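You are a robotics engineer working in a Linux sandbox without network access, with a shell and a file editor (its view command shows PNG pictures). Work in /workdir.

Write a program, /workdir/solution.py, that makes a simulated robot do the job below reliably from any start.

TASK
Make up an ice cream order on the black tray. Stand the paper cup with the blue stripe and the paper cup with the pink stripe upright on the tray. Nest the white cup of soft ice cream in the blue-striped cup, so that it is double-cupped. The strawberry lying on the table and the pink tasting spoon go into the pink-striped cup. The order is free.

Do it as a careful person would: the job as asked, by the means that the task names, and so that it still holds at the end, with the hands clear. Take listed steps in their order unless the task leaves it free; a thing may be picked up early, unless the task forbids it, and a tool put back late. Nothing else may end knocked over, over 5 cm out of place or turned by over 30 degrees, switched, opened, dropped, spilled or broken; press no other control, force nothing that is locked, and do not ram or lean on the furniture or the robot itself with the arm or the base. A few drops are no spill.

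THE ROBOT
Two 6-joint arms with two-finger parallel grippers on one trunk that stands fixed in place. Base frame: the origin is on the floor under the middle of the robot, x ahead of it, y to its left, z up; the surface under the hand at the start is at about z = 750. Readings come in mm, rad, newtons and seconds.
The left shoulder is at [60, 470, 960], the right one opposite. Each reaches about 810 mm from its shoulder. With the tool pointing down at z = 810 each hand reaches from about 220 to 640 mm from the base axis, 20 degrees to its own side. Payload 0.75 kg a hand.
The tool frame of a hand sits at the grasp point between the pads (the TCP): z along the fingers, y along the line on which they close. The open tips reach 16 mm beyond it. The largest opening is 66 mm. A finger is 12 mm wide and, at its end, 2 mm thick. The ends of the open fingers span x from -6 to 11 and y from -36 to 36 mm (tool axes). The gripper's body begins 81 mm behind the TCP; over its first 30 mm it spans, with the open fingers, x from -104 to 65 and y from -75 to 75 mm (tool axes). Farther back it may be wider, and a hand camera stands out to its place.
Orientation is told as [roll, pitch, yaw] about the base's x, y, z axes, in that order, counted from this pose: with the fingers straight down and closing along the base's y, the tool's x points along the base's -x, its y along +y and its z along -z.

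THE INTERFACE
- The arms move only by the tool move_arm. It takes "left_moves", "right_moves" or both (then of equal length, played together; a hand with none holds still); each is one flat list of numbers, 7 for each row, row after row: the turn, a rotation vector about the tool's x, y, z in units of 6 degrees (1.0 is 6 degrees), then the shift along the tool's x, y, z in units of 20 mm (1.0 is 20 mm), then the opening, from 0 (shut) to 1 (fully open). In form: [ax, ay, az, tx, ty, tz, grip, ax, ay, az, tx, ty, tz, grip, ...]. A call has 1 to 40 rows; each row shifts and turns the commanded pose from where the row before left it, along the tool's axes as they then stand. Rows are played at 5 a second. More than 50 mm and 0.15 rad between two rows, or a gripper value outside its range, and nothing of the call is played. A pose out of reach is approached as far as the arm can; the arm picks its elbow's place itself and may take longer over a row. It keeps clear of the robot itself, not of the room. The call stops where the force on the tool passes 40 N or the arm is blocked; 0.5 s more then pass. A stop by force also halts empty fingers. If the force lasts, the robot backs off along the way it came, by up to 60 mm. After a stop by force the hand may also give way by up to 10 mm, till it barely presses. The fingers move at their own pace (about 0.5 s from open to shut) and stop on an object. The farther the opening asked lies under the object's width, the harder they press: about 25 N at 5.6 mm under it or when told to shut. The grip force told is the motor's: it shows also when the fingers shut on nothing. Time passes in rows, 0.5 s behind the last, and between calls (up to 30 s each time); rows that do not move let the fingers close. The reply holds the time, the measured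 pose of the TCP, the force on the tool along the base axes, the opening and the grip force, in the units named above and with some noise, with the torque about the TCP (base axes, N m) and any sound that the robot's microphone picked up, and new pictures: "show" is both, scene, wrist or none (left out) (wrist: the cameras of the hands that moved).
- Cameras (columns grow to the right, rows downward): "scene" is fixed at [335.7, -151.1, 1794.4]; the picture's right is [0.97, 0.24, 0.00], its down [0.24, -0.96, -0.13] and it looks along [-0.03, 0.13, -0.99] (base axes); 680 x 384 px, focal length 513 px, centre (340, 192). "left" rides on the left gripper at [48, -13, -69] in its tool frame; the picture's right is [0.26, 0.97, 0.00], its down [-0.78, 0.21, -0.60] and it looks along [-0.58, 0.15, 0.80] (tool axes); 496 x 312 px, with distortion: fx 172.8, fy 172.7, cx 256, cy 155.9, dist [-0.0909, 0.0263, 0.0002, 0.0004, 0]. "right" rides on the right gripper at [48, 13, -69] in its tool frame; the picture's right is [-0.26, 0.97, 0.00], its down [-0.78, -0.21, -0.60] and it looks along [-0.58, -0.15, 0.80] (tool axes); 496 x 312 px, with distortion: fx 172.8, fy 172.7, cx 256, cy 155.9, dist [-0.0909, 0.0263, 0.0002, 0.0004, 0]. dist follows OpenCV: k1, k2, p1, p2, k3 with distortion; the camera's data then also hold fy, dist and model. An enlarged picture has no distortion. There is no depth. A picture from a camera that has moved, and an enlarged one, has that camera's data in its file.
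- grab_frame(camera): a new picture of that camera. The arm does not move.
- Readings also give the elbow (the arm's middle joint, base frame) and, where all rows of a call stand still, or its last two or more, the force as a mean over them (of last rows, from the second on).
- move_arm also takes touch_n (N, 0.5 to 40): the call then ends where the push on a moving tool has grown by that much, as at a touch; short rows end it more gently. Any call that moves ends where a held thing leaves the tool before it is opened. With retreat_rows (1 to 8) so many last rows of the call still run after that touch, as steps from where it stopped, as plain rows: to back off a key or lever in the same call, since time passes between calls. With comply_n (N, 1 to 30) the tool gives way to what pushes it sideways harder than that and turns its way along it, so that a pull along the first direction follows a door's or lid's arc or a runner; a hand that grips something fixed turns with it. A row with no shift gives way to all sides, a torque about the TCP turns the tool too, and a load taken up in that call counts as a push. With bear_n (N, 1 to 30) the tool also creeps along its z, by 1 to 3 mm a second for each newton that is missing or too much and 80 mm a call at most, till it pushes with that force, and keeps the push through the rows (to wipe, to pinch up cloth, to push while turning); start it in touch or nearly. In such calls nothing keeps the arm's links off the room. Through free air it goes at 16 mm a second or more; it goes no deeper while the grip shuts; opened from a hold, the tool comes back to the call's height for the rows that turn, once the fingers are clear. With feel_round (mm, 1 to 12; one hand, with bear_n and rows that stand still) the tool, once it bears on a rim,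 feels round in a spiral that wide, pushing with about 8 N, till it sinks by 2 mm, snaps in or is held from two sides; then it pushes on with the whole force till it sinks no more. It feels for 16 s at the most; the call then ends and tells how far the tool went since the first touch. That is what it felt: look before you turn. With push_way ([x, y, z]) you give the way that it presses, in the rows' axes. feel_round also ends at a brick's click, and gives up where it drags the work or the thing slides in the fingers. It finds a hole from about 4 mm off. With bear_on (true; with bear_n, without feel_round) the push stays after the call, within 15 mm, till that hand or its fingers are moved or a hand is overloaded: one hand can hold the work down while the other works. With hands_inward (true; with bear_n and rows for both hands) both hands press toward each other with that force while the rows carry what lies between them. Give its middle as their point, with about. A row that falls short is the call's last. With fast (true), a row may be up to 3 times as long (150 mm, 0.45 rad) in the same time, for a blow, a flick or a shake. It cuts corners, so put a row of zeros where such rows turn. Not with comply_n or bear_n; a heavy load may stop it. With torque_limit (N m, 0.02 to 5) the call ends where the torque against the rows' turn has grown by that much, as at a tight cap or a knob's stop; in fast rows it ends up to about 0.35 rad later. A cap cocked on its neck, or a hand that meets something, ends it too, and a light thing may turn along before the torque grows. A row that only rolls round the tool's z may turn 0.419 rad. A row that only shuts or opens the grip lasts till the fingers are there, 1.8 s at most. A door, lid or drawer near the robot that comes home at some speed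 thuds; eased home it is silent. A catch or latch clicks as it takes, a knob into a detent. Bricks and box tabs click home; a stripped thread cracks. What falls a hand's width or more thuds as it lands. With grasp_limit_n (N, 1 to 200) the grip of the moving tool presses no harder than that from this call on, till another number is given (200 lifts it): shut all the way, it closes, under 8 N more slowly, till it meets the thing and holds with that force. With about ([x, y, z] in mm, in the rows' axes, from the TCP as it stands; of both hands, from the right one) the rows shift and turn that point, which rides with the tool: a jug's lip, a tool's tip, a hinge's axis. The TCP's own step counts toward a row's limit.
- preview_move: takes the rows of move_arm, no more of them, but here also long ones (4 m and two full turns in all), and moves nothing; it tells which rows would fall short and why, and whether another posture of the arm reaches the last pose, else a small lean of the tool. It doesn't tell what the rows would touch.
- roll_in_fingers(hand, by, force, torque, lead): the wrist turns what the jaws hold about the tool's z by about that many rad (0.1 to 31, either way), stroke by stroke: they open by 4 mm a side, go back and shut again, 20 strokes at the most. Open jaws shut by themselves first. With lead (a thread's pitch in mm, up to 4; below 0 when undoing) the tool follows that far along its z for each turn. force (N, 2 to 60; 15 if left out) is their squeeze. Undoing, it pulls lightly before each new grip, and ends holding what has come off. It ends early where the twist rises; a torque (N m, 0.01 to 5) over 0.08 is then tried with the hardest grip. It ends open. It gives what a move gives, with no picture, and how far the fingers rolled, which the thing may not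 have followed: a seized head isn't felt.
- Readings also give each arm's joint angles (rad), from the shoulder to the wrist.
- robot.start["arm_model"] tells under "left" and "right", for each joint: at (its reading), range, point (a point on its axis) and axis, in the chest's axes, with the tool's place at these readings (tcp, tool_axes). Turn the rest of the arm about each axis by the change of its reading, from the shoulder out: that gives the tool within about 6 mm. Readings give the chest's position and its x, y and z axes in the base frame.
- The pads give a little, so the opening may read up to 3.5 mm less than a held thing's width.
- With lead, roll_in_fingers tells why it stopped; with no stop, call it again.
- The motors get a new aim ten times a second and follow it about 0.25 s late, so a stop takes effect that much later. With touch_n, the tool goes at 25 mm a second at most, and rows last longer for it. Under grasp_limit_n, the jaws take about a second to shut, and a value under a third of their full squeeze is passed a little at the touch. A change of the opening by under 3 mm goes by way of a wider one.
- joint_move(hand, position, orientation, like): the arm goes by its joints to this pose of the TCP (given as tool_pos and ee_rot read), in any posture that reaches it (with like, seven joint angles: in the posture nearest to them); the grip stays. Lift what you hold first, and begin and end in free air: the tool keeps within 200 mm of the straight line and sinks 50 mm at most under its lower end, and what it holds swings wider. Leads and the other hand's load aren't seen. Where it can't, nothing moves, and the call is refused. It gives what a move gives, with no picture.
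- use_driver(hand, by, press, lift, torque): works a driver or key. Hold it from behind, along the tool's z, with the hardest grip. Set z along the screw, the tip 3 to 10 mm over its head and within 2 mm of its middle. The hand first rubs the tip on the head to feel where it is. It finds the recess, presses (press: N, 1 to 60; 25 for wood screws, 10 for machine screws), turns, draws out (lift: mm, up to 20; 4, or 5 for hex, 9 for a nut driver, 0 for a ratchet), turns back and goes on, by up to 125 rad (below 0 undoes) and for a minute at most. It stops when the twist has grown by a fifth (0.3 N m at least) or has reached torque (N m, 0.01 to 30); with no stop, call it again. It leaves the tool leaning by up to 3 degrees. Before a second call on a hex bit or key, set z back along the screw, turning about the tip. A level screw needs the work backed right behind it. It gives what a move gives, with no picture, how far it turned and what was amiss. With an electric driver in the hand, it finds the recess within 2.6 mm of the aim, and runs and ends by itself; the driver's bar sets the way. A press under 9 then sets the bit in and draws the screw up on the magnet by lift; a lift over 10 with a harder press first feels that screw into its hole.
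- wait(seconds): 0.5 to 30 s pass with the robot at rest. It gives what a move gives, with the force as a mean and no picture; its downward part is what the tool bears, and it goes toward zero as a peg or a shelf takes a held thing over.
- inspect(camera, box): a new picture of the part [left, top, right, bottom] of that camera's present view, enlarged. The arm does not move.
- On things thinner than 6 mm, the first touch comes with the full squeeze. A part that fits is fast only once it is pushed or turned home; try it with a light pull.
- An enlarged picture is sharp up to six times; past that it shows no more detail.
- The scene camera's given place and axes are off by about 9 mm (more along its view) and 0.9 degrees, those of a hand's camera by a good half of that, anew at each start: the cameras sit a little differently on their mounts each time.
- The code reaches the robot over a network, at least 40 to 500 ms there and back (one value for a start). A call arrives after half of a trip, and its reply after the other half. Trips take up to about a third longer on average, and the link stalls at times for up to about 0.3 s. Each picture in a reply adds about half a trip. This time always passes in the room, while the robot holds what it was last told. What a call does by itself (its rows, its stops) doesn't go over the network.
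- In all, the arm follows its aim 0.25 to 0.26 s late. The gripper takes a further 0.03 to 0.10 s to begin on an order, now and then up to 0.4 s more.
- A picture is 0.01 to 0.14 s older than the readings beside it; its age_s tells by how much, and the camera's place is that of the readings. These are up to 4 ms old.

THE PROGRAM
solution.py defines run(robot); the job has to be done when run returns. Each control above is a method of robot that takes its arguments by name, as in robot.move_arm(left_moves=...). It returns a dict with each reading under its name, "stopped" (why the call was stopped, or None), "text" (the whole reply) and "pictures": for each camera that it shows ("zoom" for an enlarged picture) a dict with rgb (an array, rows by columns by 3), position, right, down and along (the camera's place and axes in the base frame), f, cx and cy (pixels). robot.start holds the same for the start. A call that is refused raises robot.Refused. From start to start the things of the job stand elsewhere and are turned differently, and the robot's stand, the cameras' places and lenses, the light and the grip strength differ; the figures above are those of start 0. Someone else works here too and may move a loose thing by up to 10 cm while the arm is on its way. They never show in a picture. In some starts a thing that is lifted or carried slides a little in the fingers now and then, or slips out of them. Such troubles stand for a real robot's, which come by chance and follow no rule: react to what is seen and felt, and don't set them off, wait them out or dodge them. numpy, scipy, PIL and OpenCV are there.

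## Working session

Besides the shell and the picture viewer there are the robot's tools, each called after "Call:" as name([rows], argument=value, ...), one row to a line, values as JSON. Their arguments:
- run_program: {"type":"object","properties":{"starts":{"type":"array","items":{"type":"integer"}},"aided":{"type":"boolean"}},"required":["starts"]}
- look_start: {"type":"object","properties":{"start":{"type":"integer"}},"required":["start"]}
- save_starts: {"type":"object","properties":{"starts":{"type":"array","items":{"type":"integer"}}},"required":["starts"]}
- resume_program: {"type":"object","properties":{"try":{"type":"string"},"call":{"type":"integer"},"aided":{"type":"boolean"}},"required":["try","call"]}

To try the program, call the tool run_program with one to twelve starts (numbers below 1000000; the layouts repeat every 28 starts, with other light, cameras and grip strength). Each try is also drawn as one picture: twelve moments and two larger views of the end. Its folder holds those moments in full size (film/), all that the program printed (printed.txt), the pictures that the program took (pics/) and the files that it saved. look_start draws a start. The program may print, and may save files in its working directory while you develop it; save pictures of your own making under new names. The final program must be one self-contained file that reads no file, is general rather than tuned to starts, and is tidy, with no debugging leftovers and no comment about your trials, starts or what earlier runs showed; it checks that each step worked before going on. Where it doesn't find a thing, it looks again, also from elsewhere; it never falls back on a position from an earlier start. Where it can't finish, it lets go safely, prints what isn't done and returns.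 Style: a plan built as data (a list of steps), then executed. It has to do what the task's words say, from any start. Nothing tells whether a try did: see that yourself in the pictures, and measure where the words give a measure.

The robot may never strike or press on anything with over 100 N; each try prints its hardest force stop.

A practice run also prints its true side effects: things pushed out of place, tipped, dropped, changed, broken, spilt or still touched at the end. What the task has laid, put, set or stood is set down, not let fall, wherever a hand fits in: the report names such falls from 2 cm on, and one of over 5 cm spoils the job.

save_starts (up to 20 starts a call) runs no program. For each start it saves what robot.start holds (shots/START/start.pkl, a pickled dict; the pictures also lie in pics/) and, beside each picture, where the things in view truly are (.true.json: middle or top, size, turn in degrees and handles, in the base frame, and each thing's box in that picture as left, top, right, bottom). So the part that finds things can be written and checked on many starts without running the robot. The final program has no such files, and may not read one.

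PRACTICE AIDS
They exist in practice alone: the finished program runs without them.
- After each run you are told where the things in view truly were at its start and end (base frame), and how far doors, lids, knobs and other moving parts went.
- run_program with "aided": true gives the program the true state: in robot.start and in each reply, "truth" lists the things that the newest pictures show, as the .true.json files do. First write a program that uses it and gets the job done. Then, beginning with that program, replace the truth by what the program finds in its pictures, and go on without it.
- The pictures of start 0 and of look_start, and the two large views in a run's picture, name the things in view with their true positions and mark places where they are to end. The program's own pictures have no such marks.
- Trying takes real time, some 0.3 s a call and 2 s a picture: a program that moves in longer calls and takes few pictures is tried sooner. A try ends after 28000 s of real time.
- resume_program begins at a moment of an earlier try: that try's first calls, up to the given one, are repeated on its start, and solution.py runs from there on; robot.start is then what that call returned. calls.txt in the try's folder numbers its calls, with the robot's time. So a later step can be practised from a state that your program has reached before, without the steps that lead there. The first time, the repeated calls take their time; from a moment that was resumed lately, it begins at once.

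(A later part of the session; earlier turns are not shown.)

View /workdir/w/sc0.png

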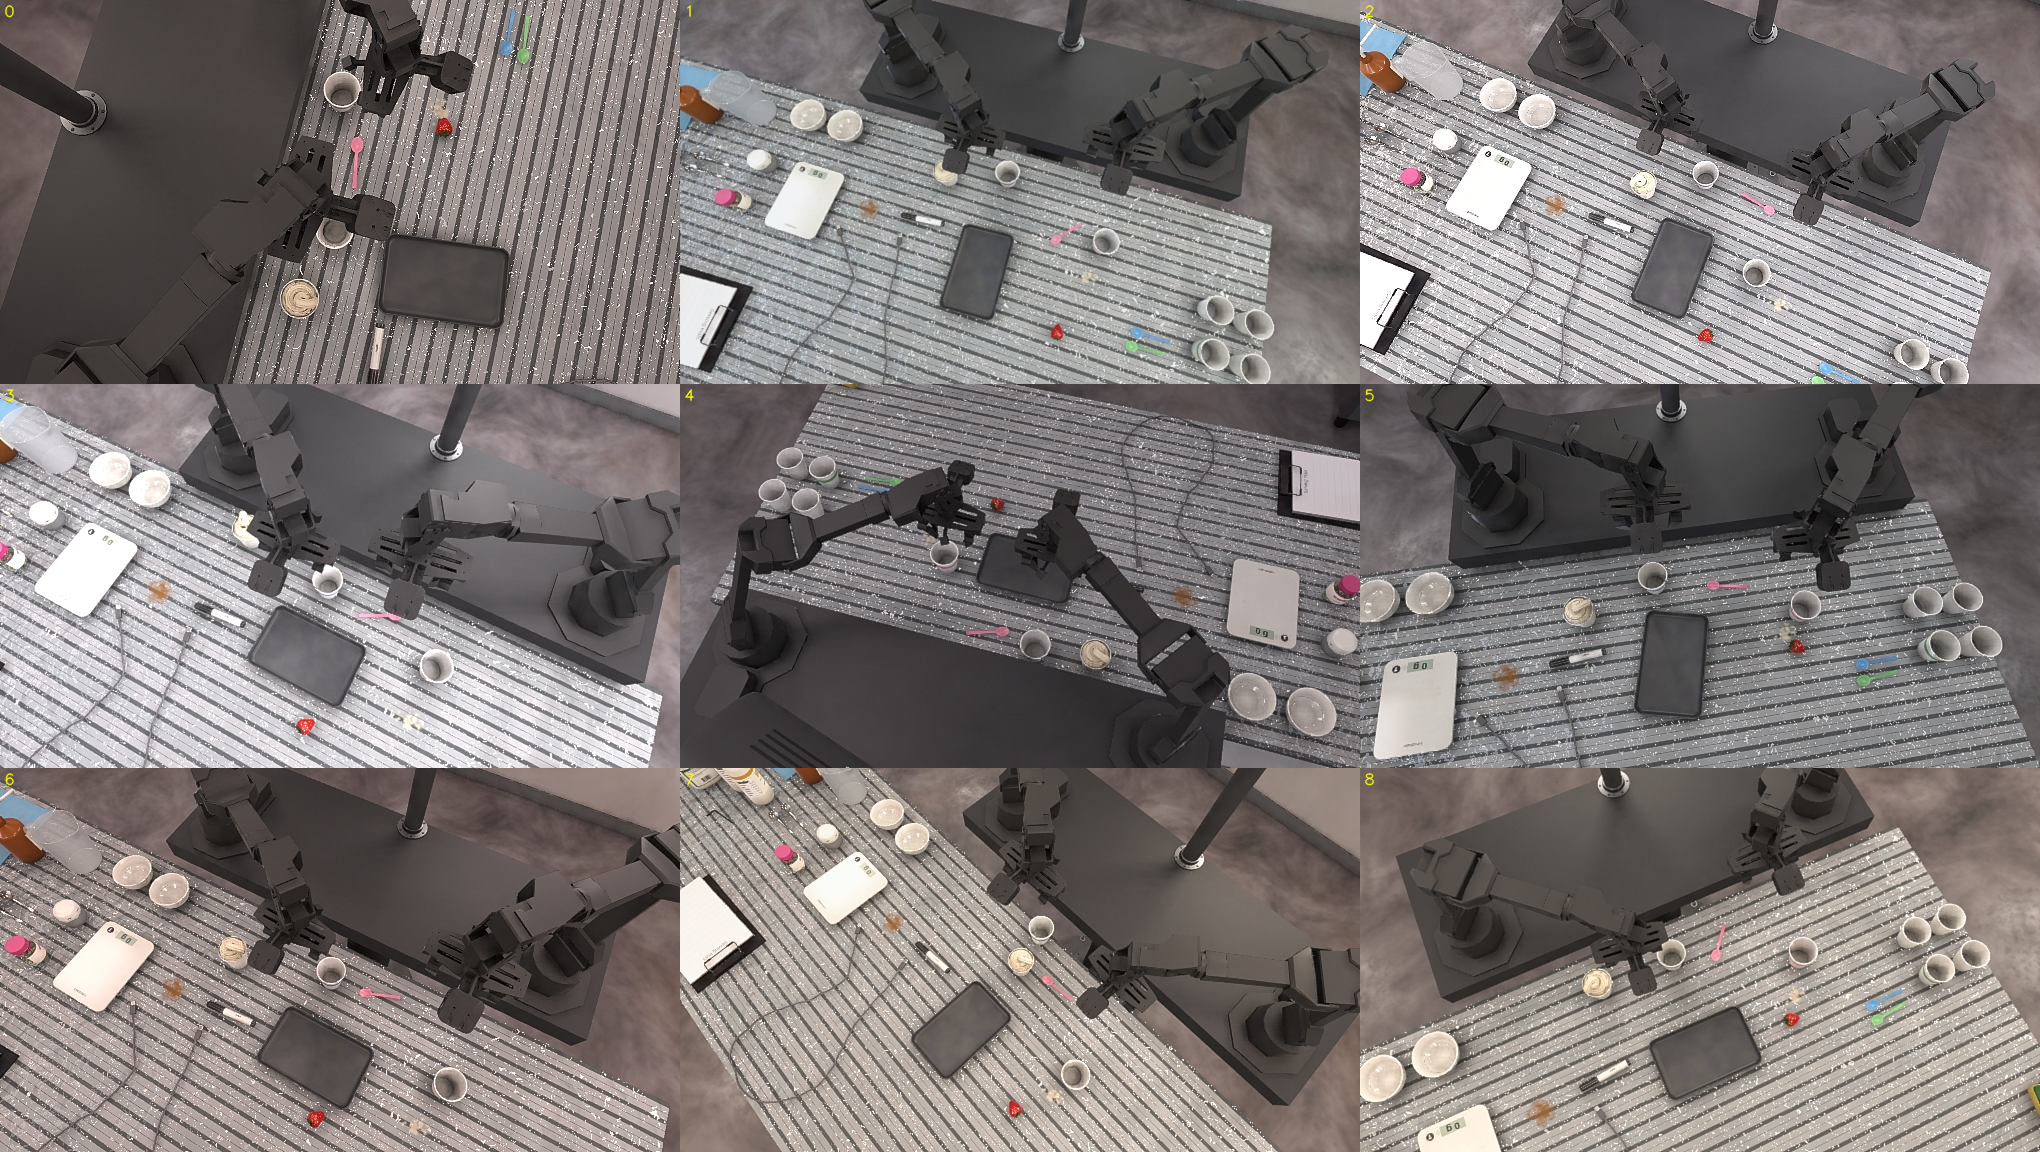

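View /workdir/w/sc9.png

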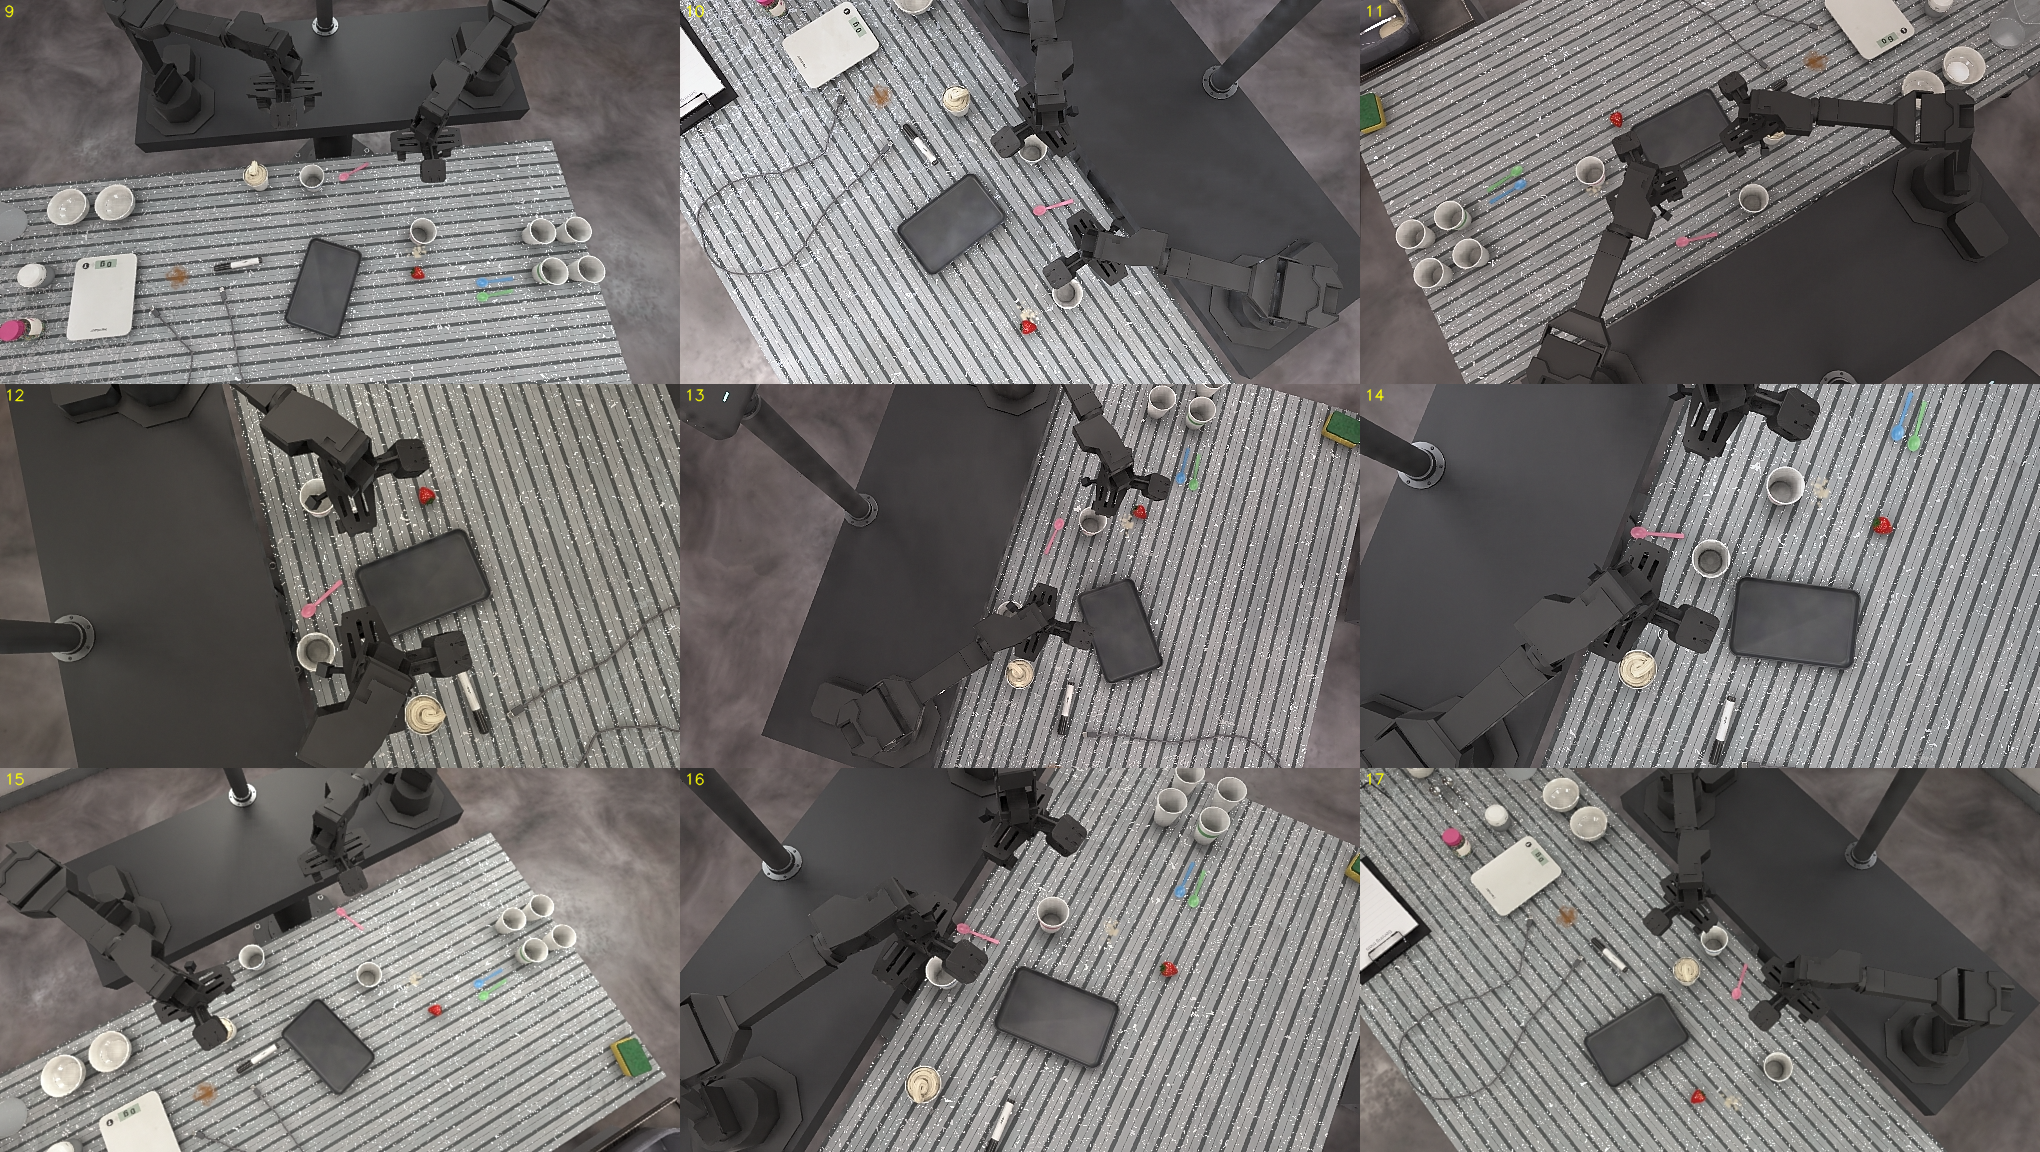

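View /workdir/w/sc18.png

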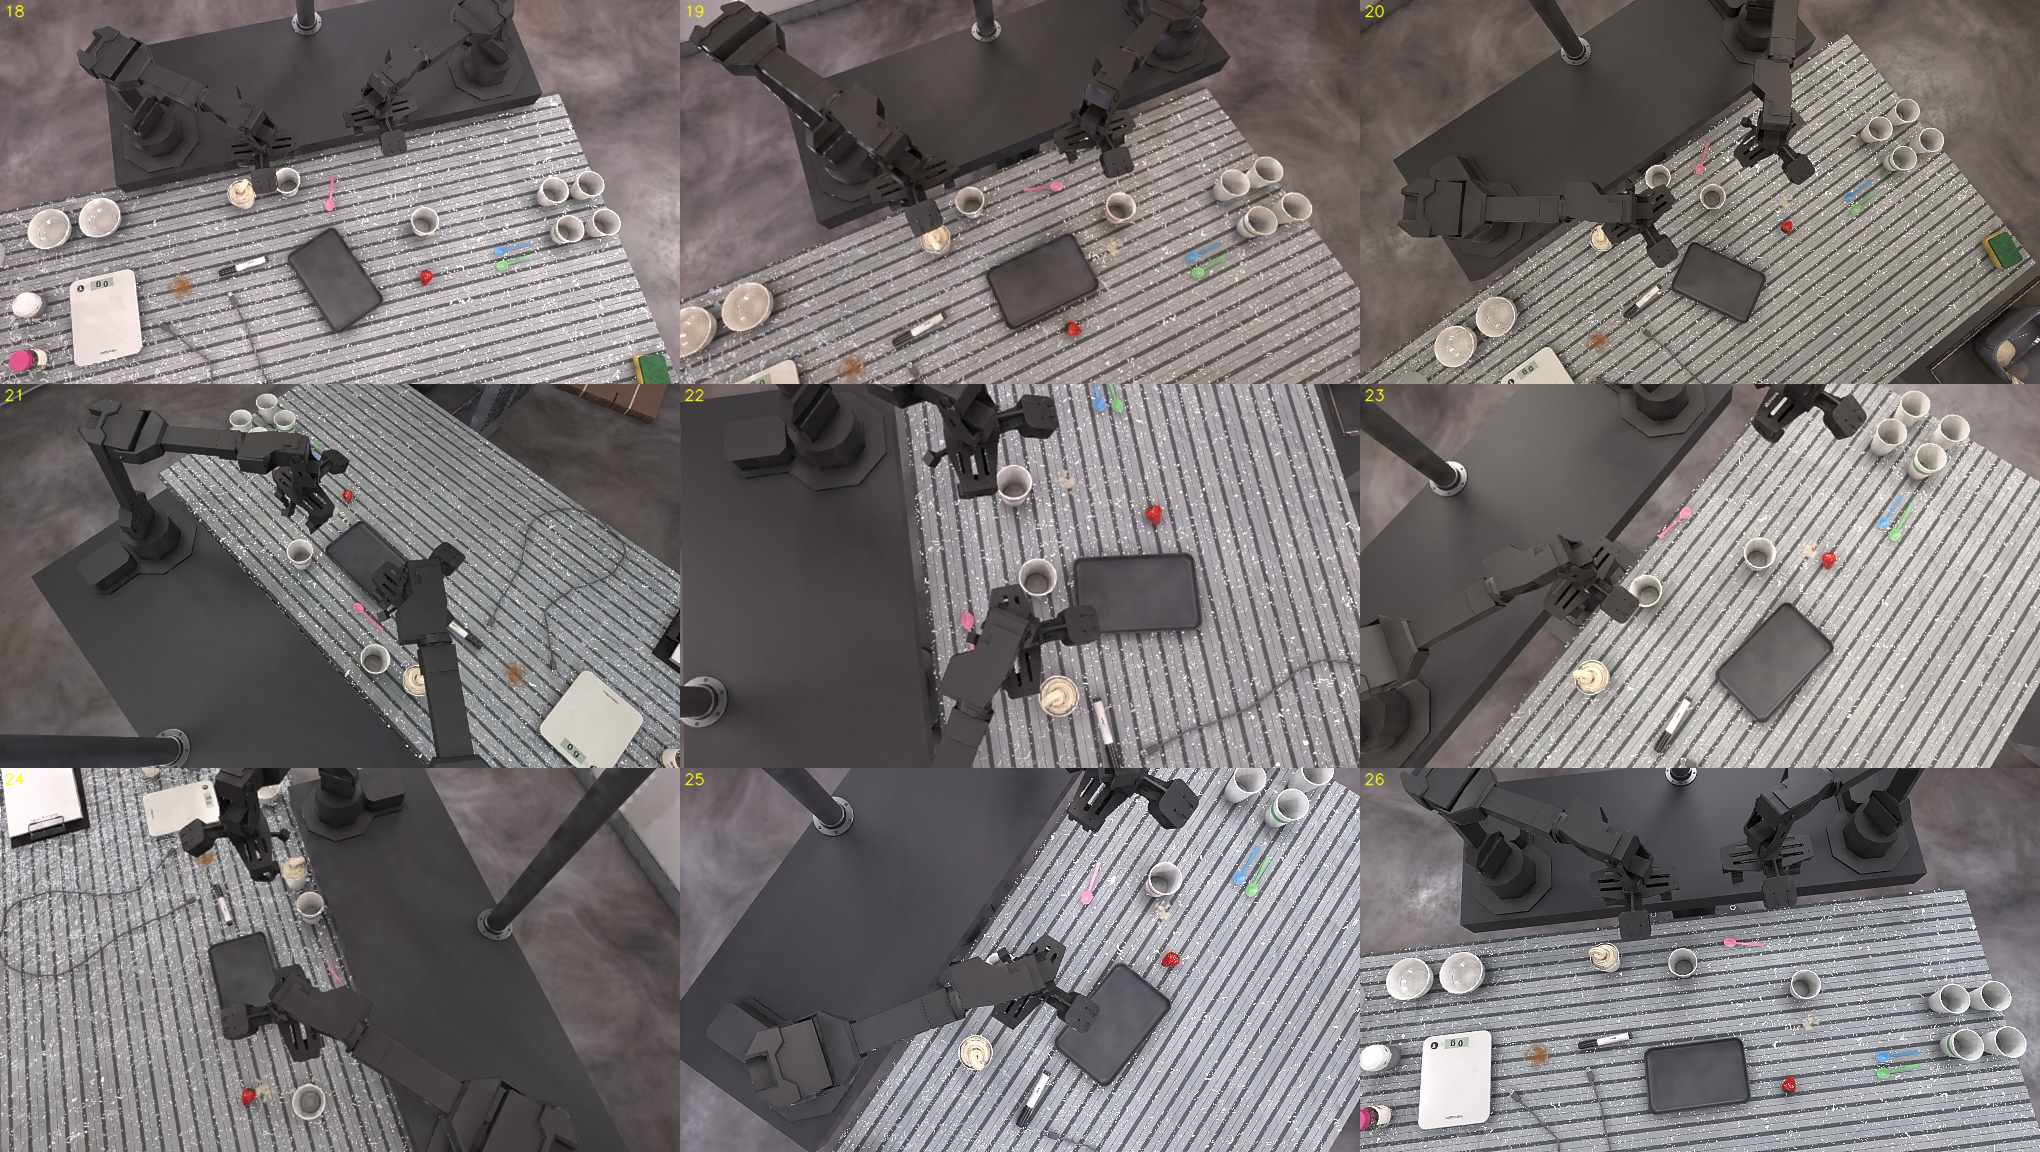

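```bash
cd /workdir; python3 -c "
import json,pickle,glob,numpy as np
for i in range(28):
    s=pickle.load(open(f'shots/{i}/start.pkl','rb'))
    T={}
    for c in ['scene','left','right']:
        for t in json.load(open(f'shots/{i}/pics/000_{c}.true.json'))['things']:
            T[(t['name'],tuple(t['centre']))]=t
    p=s['pictures']['scene']
    print(i,'cam',p['position'].round(),p['f'],'chest',s['chest position'],'L',np.round(s['left_tool_pos']),'R',np.round(s['right_tool_pos']))
    o=[]
    for k,t in sorted(T.items()):
        if i<2: print('    ',t)
        n=t['name']
        if n in('blue striped paper cup','pink striped paper cup','serving tray','small white ice cream cup','strawberry') or (n=='tasting spoon' and t['centre'][1]<300):
            o.append(f\"{n[:5]} {[int(v) for v in t['centre'][:2]]} y{int(t['yaw'])}\"+(f\" {[int(v) for v in t['size']]}\" if n in ('strawberry','small white ice cream cup') else ''))
    print('     ',' | '.join(o))
"
```

```text
0 cam [ 336. -151. 1794.] 513.2 chest [-0.0, 0.0, 960.0] L [ 328.  132. 1008.] R [ 274.  -94. 1085.]
     {'name': 'blue striped paper cup', 'centre': [314.0, -99.0, 786.0], 'size': [69.0, 67.0, 71.0], 'yaw': -132.0, 'tilt': 0, 'foot_top_z': [750.0, 821.0], 'box': [233, 80, 271, 117]}
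     {'name': 'marker pen', 'centre': [450.0, -320.0, 759.0], 'size': [135.0, 20.0, 18.0], 'yaw': -85.0, 'tilt': 0, 'foot_top_z': [750.0, 768.0], 'box': [204, 152, 214, 161]}
     {'name': 'pink striped paper cup', 'centre': [261.0, 171.0, 786.0], 'size': [69.0, 67.0, 71.0], 'yaw': -129.0, 'tilt': 0, 'foot_top_z': [750.0, 821.0], 'box': [356, -3, 418, 53]}
     {'name': 'serving tray', 'centre': [547.0, -141.0, 758.0], 'size': [160.0, 250.0, 16.0], 'yaw': 96.0, 'tilt': 0, 'foot_top_z': [750.0, 766.0], 'box': [219, 131, 295, 205]}
     {'name': 'small white ice cream cup', 'centre': [282.0, -239.0, 804.0], 'size': [69.0, 69.0, 108.0], 'yaw': 174.0, 'tilt': 0, 'foot_top_z': [750.0, 858.0], 'box': [161, 85, 201, 125]}
     {'name': 'strawberry', 'centre': [480.0, 166.0, 765.0], 'size': [39.0, 34.0, 29.0], 'yaw': -82.0, 'tilt': 0, 'foot_top_z': [750.0, 779.0]}
     {'name': 'tasting spoon', 'centre': [321.0, 49.0, 752.0], 'size': [108.0, 25.0, 5.0], 'yaw': 100.0, 'tilt': 0, 'foot_top_z': [750.0, 755.0], 'box': [292, 61, 339, 89]}
     {'name': 'tasting spoon', 'centre': [571.0, 403.0, 752.0], 'size': [108.0, 25.0, 5.0], 'yaw': -89.0, 'tilt': 0, 'foot_top_z': [750.0, 755.0]}
     {'name': 'tasting spoon', 'centre': [607.0, 395.0, 752.0], 'size': [108.0, 25.0, 5.0], 'yaw': -85.0, 'tilt': 0, 'foot_top_z': [750.0, 755.0]}
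      blue  [314, -99] y-132 | pink  [261, 171] y-129 | servi [547, -141] y96 | small [282, -239] y174 [69, 69, 108] | straw [480, 166] y-82 [39, 34, 29] | tasti [321, 49] y100
1 cam [ 647.   92. 1758.] 339.0 chest [0.1, -0.0, 959.9] L [ 303.  185. 1090.] R [ 331. -125. 1007.]
     {'name': 'blue striped paper cup', 'centre': [300.0, -61.0, 786.0], 'size': [69.0, 67.0, 71.0], 'yaw': 7.0, 'tilt': 0, 'foot_top_z': [750.0, 821.0], 'box': [282, -5, 347, 63]}
     {'name': 'data lead plug', 'centre': [578.0, -315.0, 753.0], 'size': [36.0, 14.0, 7.0], 'yaw': -165.0, 'tilt': 0, 'foot_top_z': [750.0, 757.0], 'box': [211, 172, 222, 183]}
     {'name': 'marker pen', 'centre': [500.0, -270.0, 759.0], 'size': [135.0, 20.0, 18.0], 'yaw': -85.0, 'tilt': 0, 'foot_top_z': [750.0, 768.0], 'box': [202, 144, 249, 163]}
     {'name': 'pink striped paper cup', 'centre': [416.0, 267.0, 786.0], 'size': [69.0, 67.0, 71.0], 'yaw': -104.0, 'tilt': 0, 'foot_top_z': [750.0, 821.0], 'box': [500, 47, 520, 77]}
     {'name': 'serving tray', 'centre': [594.0, -58.0, 758.0], 'size': [160.0, 250.0, 16.0], 'yaw': 93.0, 'tilt': 0, 'foot_top_z': [750.0, 766.0], 'box': [273, 125, 349, 206]}
     {'name': 'small white ice cream cup', 'centre': [351.0, -241.0, 804.0], 'size': [69.0, 69.0, 108.0], 'yaw': -35.0, 'tilt': 0, 'foot_top_z': [750.0, 858.0], 'box': [171, 73, 221, 122]}
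     {'name': 'strawberry', 'centre': [684.0, 205.0, 765.0], 'size': [39.0, 34.0, 29.0], 'yaw': 6.0, 'tilt': 0, 'foot_top_z': [750.0, 779.0]}
     {'name': 'tasting spoon', 'centre': [411.0, 159.0, 752.0], 'size': [108.0, 25.0, 5.0], 'yaw': -40.0, 'tilt': 0, 'foot_top_z': [750.0, 755.0], 'box': [408, 34, 485, 101]}
      blue  [300, -61] y7 | pink  [416, 267] y-104 | servi [594, -58] y93 | small [351, -241] y-35 [69, 69, 108] | straw [684, 205] y6 [39, 34, 29] | tasti [411, 159] y-40
2 cam [ 695.  196. 2076.] 485.3 chest [-0.0, 0.1, 960.1] L [ 313.  279. 1124.] R [ 285.  -56. 1057.]
      blue  [277, 23] y98 | pink  [477, 257] y-18 | servi [544, 45] y93 | small [373, -123] y119 [69, 69, 108] | straw [676, 197] y136 [39, 34, 29] | tasti [278, 189] y80
3 cam [ 552.   61. 1689.] 395.6 chest [-0.0, -0.1, 960.0] L [ 283.   64. 1082.] R [ 327. -136. 1039.]
      blue  [269, -112] y49 | pink  [341, 196] y147 | servi [440, -80] y0 | small [236, -359] y33 [69, 69, 108] | straw [579, -6] y-35 [39, 34, 29] | tasti [272, 35] y117
4 cam [-137. -220. 2033.] 527.5 chest [0.1, 0.2, 960.0] L [ 347.   69. 1032.] R [ 314. -164. 1058.]
      blue  [224, -154] y-30 | pink  [399, 130] y-102 | servi [440, -80] y0 | small [237, -297] y56 [69, 69, 108] | straw [611, 49] y138 [39, 34, 29] | tasti [245, -27] y-73
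5 cam [ 647.  -52. 1721.] 382.3 chest [0.0, 0.0, 960.0] L [ 368.  200. 1008.] R [ 276.  -89. 1054.]
      blue  [290, -112] y-124 | pink  [420, 245] y86 | servi [497, -92] y-104 | small [351, -297] y-80 [69, 69, 108] | straw [509, 219] y-117 [39, 34, 29] | tasti [321, 75] y-100
6 cam [ 613.  209. 1694.] 382.5 chest [-0.0, 0.2, 960.0] L [ 323.  266. 1102.] R [ 352.  -35. 1005.]
      blue  [299, 8] y-23 | pink  [411, 369] y-97 | servi [490, 70] y0 | small [368, -241] y-91 [69, 69, 108] | straw [609, 142] y-28 [39, 34, 29] | tasti [275, 138] y-69
7 cam [ 629.  138. 1811.] 380.8 chest [-0.1, -0.0, 959.9] L [ 332.  122. 1007.] R [ 316. -160. 1070.]
      blue  [273, -148] y-89 | pink  [495, 199] y-133 | servi [626, -100] y-90 | small [384, -116] y-75 [69, 69, 108] | straw [663, 150] y78 [39, 34, 29] | tasti [351, 2] y-84
8 cam [ 700. -154. 2075.] 527.5 chest [-0.0, 0.1, 960.1] L [ 310.  172. 1100.] R [ 327. -136. 1007.]
      blue  [301, -52] y112 | pink  [433, 252] y-170 | servi [553, -74] y-1 | small [295, -249] y103 [69, 69, 108] | straw [570, 162] y-96 [39, 34, 29] | tasti [305, 83] y-39
9 cam [ 715.  -36. 1788.] 356.1 chest [-0.0, -0.1, 959.9] L [ 376.  182. 1007.] R [ 266. -115. 1092.]
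      blue  [327, -87] y104 | pink  [521, 209] y-131 | servi [637, -80] y-113 | small [307, -251] y-14 [69, 69, 108] | straw [631, 189] y-119 [39, 34, 29] | tasti [297, 43] y-65
10 cam [ 484.  130. 2110.] 527.5 chest [0.0, -0.1, 960.0] L [ 323.  145. 1008.] R [ 274.  -95. 1063.]
      blue  [275, -132] y-161 | pink  [409, 208] y43 | servi [547, -98] y-86 | small [361, -348] y-22 [69, 69, 108] | straw [532, 225] y-35 [39, 34, 29] | tasti [308, 12] y-18
11 cam [  63.  164. 2074.] 527.5 chest [0.1, -0.0, 960.1] L [ 322.  149. 1052.] R [ 338. -104. 1006.]
      blue  [266, -76] y18 | pink  [537, 237] y-98 | servi [526, -23] y178 | small [397, -220] y-126 [69, 69, 108] | straw [646, 112] y-6 [39, 34, 29] | tasti [262, 92] y72
12 cam [ 287. -139. 1760.] 492.4 chest [-0.1, -0.1, 960.1] L [ 347.   71. 1006.] R [ 306. -180. 1077.]
      blue  [229, -146] y-52 | pink  [311, 147] y-63 | servi [472, -69] y-84 | small [393, -311] y158 [69, 69, 108] | straw [532, 109] y-82 [39, 34, 29] | tasti [265, -45] y-153
13 cam [ 324. -239. 2156.] 527.5 chest [-0.1, 0.0, 960.0] L [ 379.  177. 1007.] R [ 315. -162. 1035.]
      blue  [246, -141] y-137 | pink  [373, 159] y-81 | servi [526, -87] y36 | small [312, -272] y-38 [69, 69, 108] | straw [493, 235] y159 [39, 34, 29] | tasti [287, 104] y83
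14 cam [ 360.  -64. 1821.] 527.5 chest [0.0, 0.0, 960.1] L [ 301.  187. 1110.] R [ 279.  -81. 1078.]
      blue  [359, 33] y151 | pink  [441, 214] y99 | servi [559, -21] y-76 | small [305, -209] y-140 [69, 69, 108] | straw [660, 223] y178 [39, 34, 29] | tasti [240, 46] y-163
15 cam [ 624. -106. 1802.] 346.5 chest [0.2, 0.1, 960.0] L [ 281.   72. 1077.] R [ 416. -292. 1062.]
      blue  [290, -203] y135 | pink  [497, 72] y30 | servi [615, -126] y107 | small [440, -367] y-127 [69, 69, 108] | straw [676, 202] y59 [39, 34, 29] | tasti [302, 119] y-158
16 cam [ 517. -216. 1810.] 479.2 chest [0.1, 0.2, 959.9] L [ 311.  171. 1068.] R [ 277.  -86. 1086.]
      blue  [238, -40] y-2 | pink  [384, 194] y-103 | servi [498, 0] y-84 | small [327, -262] y100 [69, 69, 108] | straw [677, 219] y-159 [39, 34, 29] | tasti [246, 86] y-174
17 cam [ 636.  233. 2159.] 527.5 chest [-0.1, -0.0, 960.2] L [ 309.  174. 1074.] R [ 332. -124. 1028.]
      blue  [267, -94] y31 | pink  [378, 265] y-86 | servi [596, -36] y-99 | small [381, -78] y-139 [69, 69, 108] | straw [577, 183] y175 [39, 34, 29] | tasti [279, 30] y29
18 cam [ 735. -132. 2085.] 504.7 chest [0.1, 0.0, 959.9] L [ 283.   67. 1084.] R [ 304. -182. 1074.]
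      blue  [262, -158] y128 | pink  [456, 175] y-103 | servi [542, -90] y111 | small [269, -284] y-53 [69, 69, 108] | straw [596, 146] y152 [39, 34, 29] | tasti [302, -45] y-19
19 cam [ 626. -250. 1701.] 380.8 chest [0.0, -0.0, 960.0] L [ 353.   27. 1006.] R [ 320. -321. 1040.]
      blue  [271, -243] y-57 | pink  [441, 95] y-112 | servi [516, -155] y-180 | small [328, -355] y173 [69, 69, 108] | straw [653, -137] y-127 [39, 34, 29] | tasti [294, -45] y71 | tasti [621, 253] y-89
20 cam [ 438.  -30. 1832.] 351.6 chest [-0.1, 0.0, 959.9] L [ 364.  207. 1047.] R [ 341.  -97. 1042.]
      blue  [240, -22] y58 | pink  [378, 73] y-1 | servi [588, -58] y-61 | small [290, -248] y-37 [69, 69, 108] | straw [579, 207] y-76 [39, 34, 29] | tasti [259, 127] y-55
21 cam [  70. -239. 1751.] 374.1 chest [-0.1, 0.0, 959.9] L [ 326.  137. 1033.] R [ 313. -167. 1061.]
      blue  [267, -168] y-24 | pink  [328, 184] y-155 | servi [473, 42] y-1 | small [304, -275] y123 [69, 69, 108] | straw [582, 252] y56 [39, 34, 29] | tasti [349, -69] y92
22 cam [ 327.  -84. 1786.] 527.5 chest [-0.0, -0.1, 960.0] L [ 335.  251. 1088.] R [ 354.  -15. 1005.]
      blue  [418, 136] y-98 | pink  [402, 335] y43 | servi [613, 86] y-96 | small [419, -88] y8 [69, 69, 108] | straw [685, 242] y110 [39, 34, 29] | tasti [271, 47] y92
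23 cam [ 539.   -4. 1790.] 444.2 chest [0.0, 0.1, 960.0] L [ 393.  421. 1111.] R [ 289.    2. 1005.]
      blue  [326, 74] y-160 | pink  [478, 300] y35 | servi [650, 130] y172 | small [352, -144] y15 [69, 69, 108] | straw [617, 401] y122 [39, 34, 29] | tasti [261, 256] y82
24 cam [ 320.  287. 1718.] 387.5 chest [0.2, 0.1, 959.8] L [ 327.  137. 1041.] R [ 310. -172. 1090.]
      blue  [223, -211] y-67 | pink  [367, 259] y38 | servi [440, -80] y0 | small [234, -329] y9 [69, 69, 108] | straw [504, 203] y-131 [39, 34, 29] | tasti [207, 0] y107
25 cam [ 353.  -99. 1784.] 446.1 chest [-0.0, -0.0, 960.0] L [ 287.  207. 1126.] R [ 346.  -74. 1006.]
      blue  [283, -72] y-22 | pink  [471, 292] y167 | servi [557, -33] y-6 | small [338, -249] y135 [69, 69, 108] | straw [588, 160] y66 [39, 34, 29] | tasti [342, 215] y-76
26 cam [ 592.  -28. 1772.] 395.3 chest [0.0, -0.1, 960.1] L [ 266.  118. 1093.] R [ 269. -109. 1064.]
      blue  [337, -53] y-100 | pink  [428, 241] y75 | servi [611, -50] y0 | small [299, -246] y62 [69, 69, 108] | straw [659, 173] y-32 [39, 34, 29] | tasti [287, 114] y-102
27 cam [ 101.  -33. 1763.] 405.2 chest [-0.0, -0.0, 960.0] L [ 368.  201. 1041.] R [ 348.  -64. 1027.]
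      blue  [257, -31] y42 | pink  [414, 248] y146 | servi [544, -24] y79 | small [267, -207] y-58 [69, 69, 108] | straw [541, 115] y17 [39, 34, 29] | tasti [309, 185] y-71
```

```bash
cd /workdir; cat > lib0.py <<'E'
import numpy as np, cv2, json, pickle
from scipy.spatial.transform import Rotation as Rot
np.set_printoptions(precision=2, suppress=True, linewidth=160)
R0=np.diag([-1.,1.,-1.])
SH={'left':np.array([60,470,960.]),'right':np.array([60,-470,960.])}
def rpy2R(r): return Rot.from_euler('xyz',r).as_matrix()@R0
def R2rpy(R): return Rot.from_matrix(R@R0).as_euler('xyz')
def aim(head,tilt,spin=0):
    "tool leaning forward by tilt toward heading head (deg)"
    return Rot.from_euler('ZYZ',[head,-tilt,spin],degrees=True).as_matrix()@R0
class Arm:
    def __init__(s,robot,side):
        s.r=robot; s.side=side; s.last=robot.start
        s.p,s.R=s.meas(); s.g=1.0
    def meas(s,rep=None):
        rep=rep or s.last
        return np.array(rep[s.side+'_tool_pos'],float),rpy2R(rep[s.side+'_ee_rot'])
    def rows(s,p,R,g,step=30,ang=0.12,hold=0):
        p=np.array(p,float)
        w=Rot.from_matrix(s.R.T@R).as_rotvec(); d=p-s.p
        n=int(max(1,np.ceil(np.linalg.norm(d)/step),np.ceil(np.linalg.norm(w)/ang)))
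        out=[];Rc=s.R
        for i in range(n):
            out+= list(w/n/np.radians(6))+list(Rc.T@d/n/20)+[g]
            Rc=Rc@Rot.from_rotvec(w/n).as_matrix()
        out+=([0]*6+[g])*hold
        return [float(v) for v in out]
    def go(s,p=None,R=None,g=None,step=30,ang=0.12,hold=0,quiet=False,**kw):
        p=s.p if p is None else np.array(p,float); R=s.R if R is None else R; g=s.g if g is None else g
        rows=s.rows(p,R,g,step,ang,hold)
        for k in range(0,len(rows),280):
            rep=s.r.move_arm(**{s.side+'_moves':rows[k:k+280]},**kw)
            if rep['stopped']: break
        s.p,s.R,s.g,s.last=p,R,g,rep
        mp,mR=s.meas()
        if not quiet: print(s.side,'t',rep['clock'],'cmd',p,'err',mp-p,'rot err',np.degrees(Rot.from_matrix(mR@R.T).as_rotvec()),'F',rep[s.side+'_contact_force'],'open',rep[s.side+'_opening'],rep[s.side+'_gripper_force'],'q',rep[s.side+'_joint angles'],rep['stopped'])
        return rep
def proj(pic,P):
    P=np.atleast_2d(P)-pic['position']
    x=P@pic['right']/(P@pic['along']); y=P@pic['down']/(P@pic['along'])
    if 'dist' in pic:
        k1,k2,p1,p2,k3=pic['dist']; r=x*x+y*y; s=1+k1*r+k2*r*r
        x,y=x*s+2*p1*x*y+p2*(r+2*x*x),y*s+p1*(r+2*y*y)+2*p2*x*y
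    return np.c_[x*pic['f']+pic['cx'],y*pic.get('fy',pic['f'])+pic['cy']]
E
cat > ex1.py <<'E'
def run(robot):
    L=Arm(robot,'left');Rr=Arm(robot,'right')
    print(robot.start.keys())
    log=[]
    def zoom(cam,box):
        z=robot.inspect(camera=cam,box=[int(v) for v in box]); p=z['pictures']['zoom']
        print('zoom',box,{k:(v.shape if k=='rgb' else v) for k,v in p.items()})
        return z
    print(robot.preview_move(left_moves=[0,0,15,5,0,0,1])['text'])
    rep=L.go([300,350,1050],aim(0,0))
    print(rep['text']); print(rep.keys())
    Rr.go([250,-420,1050],aim(0,0))
    L.go([300,350,1050]);L.go([300,350,1050],hold=3)
    s=robot.grab_frame(camera='scene'); print(s['text'])
    pic=s['pictures']['scene']
    for P in ([314,-99,800],[282,-239,810],[261,171,800],[480,166,760],[321,49,750]):
        u,v=proj(pic,P)[0]; zoom('scene',[u-40,v-40,u+40,v+40])
    # side view of the ice cream cup
    Rr.go([250,-420,950],aim(60,30))
    Rr.go([240,-340,880],aim(67,45),show='wrist')
    zoom('right',[130,0,380,200])
    zoom('right',[0,0,496,312])
    Rr.go([240,-340,1000],aim(67,45))
    Rr.go([400,-60,950],aim(90,0),show='wrist')
    L.go([400,120,950],aim(-90,50),show='both')
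    zoom('left',[100,0,400,220])
    Rr.go([400,-60,950],aim(0,0),show='wrist')
    zoom('left',[100,0,400,220])
    Rr.go(g=0.5,hold=3,show='wrist')
    Rr.go(g=0.0,hold=3,show='wrist')
    zoom('left',[100,0,400,220])
E
cat lib0.py ex1.py > solution.py
```

```text
(no output)
```

Call:
run_program(starts=[0], aided=true)

```text
start 0: the program ran to its end; ended at 31 s after 24 calls; force stops 0; side effects: none; picture: runs/003_start0/film.png
truly, at the start (base frame, mm): blue striped paper cup middle [314.0, -99.0, 786.0], turned -132.0 degrees; serving tray middle [547.0, -141.0, 758.0], turned 96.0 degrees; small white ice cream cup middle [282.0, -239.0, 804.0], turned 174.0 degrees; pink striped paper cup middle [261.0, 171.0, 786.0], turned -129.0 degrees; strawberry middle [480.0, 166.0, 765.0], turned -82.0 degrees; tasting spoon middle [321.0, 49.0, 752.0], turned 100.0 degrees; tasting spoon middle [571.0, 403.0, 752.0], turned -89.0 degrees; marker pen middle [450.0, -320.0, 759.0], turned -85.0 degrees; tasting spoon middle [607.0, 395.0, 752.0], turned -85.0 degrees
truly, at the end (base frame, mm): blue striped paper cup middle [314.0, -99.0, 786.0], turned -132.0 degrees; serving tray middle [547.0, -141.0, 758.0], turned 96.0 degrees; small white ice cream cup middle [282.0, -239.0, 804.0], turned 174.0 degrees; pink striped paper cup middle [261.0, 171.0, 786.0], turned -129.0 degrees; strawberry middle [480.0, 166.0, 765.0], turned -82.0 degrees; tasting spoon middle [321.0, 49.0, 752.0], turned 100.0 degrees; marker pen middle [450.0, -320.0, 759.0], turned -85.0 degrees; tasting spoon middle [571.0, 403.0, 752.0], turned -89.0 degrees; data lead plug middle [528.0, -365.0, 753.0], turned -165.0 degrees; tasting spoon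 middle [607.0, 395.0, 752.0], turned -85.0 degrees
truly, parts that move: kitchen scale tare button slides from 0 (shut) to 2 (open) mm: -0 at the start, -0 to -0 on the way, -0 at the end
 None
right t 13.8 cmd [ 240. -340.  880.] err [1.7 2.5 5.6] rot err [ 0.5  -0.82  0.44] F [0.4, -3.2, 6.0] open 65.9 0.1 q [0.009, -0.398, 0.0, 2.868, 1.262, 0.761, -2.18] None
zoom [130, 0, 380, 200] {'position': array([ 197.8, -408.8,  899.1]), 'right': array([-0.82,  0.54,  0.18]), 'down': array([0.22, 0.02, 0.97]), 'along': array([ 0.52,  0.84, -0.14]), 'f': 249.5, 'cx': 249.8, 'cy': 244.6, 'age_s': 0.051, 'rgb': (312, 496, 3)}
zoom [0, 0, 496, 312] {'position': array([ 197.7, -408.7,  898.9]), 'right': array([-0.82,  0.54,  0.18]), 'down': array([0.22, 0.02, 0.97]), 'along': array([ 0.52,  0.84, -0.14]), 'f': 161.2, 'cx': 255.1, 'cy': 155.7, 'age_s': 0.033, 'rgb': (312, 496, 3)}
right t 16.0 cmd [ 240. -340. 1000.] err [-1.5  0.3 -3.3] rot err [ 0.89  0.53 -0.03] F [3.5, 3.1, -8.2] open 65.9 0.1 q [-0.014, -0.763, 0.0, 2.609, 0.834, 1.114, -1.494] None
right t 19.0 cmd [400. -60. 950.] err [ 0.  -0.7  3.6] rot err [ 0.57 -0.   -0.33] F [-13.5, -17.9, -5.2] open 65.9 0.0 q [0.874, 0.656, 0.0, 0.941, 0.005, 1.538, -0.693] None
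left t 22.8 cmd [400. 120. 950.] err [-3.4  1.2  4.3] rot err [-0.02 -0.37  0.03] F [-12.6, 5.4, 1.1] open 66.2 0.1 q [0.527, 0.246, 0.0, 1.862, 1.079, 0.845, -1.73] None
zoom [100, 0, 400, 220] {'position': array([384.4, 204. , 960.8]), 'right': array([ 0.97,  0.16, -0.19]), 'down': array([ 0.2 , -0.04,  0.98]), 'along': array([ 0.15, -0.99, -0.07]), 'f': 226.0, 'cx': 256.6, 'cy': 221.4, 'age_s': 0.037, 'rgb': (312, 496, 3)}
right t 26.8 cmd [400. -60. 950.] err [0.6 0.4 3.6] rot err [ 0.29 -0.23  0.4 ] F [5.8, 6.1, 5.2] open 65.9 0.0 q [0.878, 0.667, 0.0, 0.923, 0.002, 1.548, 0.871] None
zoom [100, 0, 400, 220] {'position': array([385. , 203.4, 961.2]), 'right': array([ 0.97,  0.16, -0.19]), 'down': array([ 0.2 , -0.04,  0.98]), 'along': array([ 0.15, -0.99, -0.07]), 'f': 226.0, 'cx': 256.6, 'cy': 221.4, 'age_s': 0.032, 'rgb': (312, 496, 3)}
right t 28.8 cmd [400. -60. 950.] err [ 0.2 -0.1  3.7] rot err [0.11 0.   0.  ] F [-14.5, -16.7, -5.2] open 32.9 0.0 q [0.878, 0.668, 0.0, 0.92, 0.002, 1.553, 0.876] None
right t 30.6 cmd [400. -60. 950.] err [0.4 0.4 2.1] rot err [ 0.29 -0.11  0.  ] F [5.2, 7.9, 4.5] open 0.0 20.0 q [0.878, 0.667, 0.0, 0.927, 0.003, 1.543, 0.876] None
zoom [100, 0, 400, 220] {'position': array([385.4, 203.2, 961.3]), 'right': array([ 0.97,  0.16, -0.19]), 'down': array([ 0.2 , -0.04,  0.98]), 'along': array([ 0.15, -0.99, -0.07]), 'f': 226.0, 'cx': 256.6, 'cy': 221.4, 'age_s': 0.027, 'rgb': (312, 496, 3)}
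```

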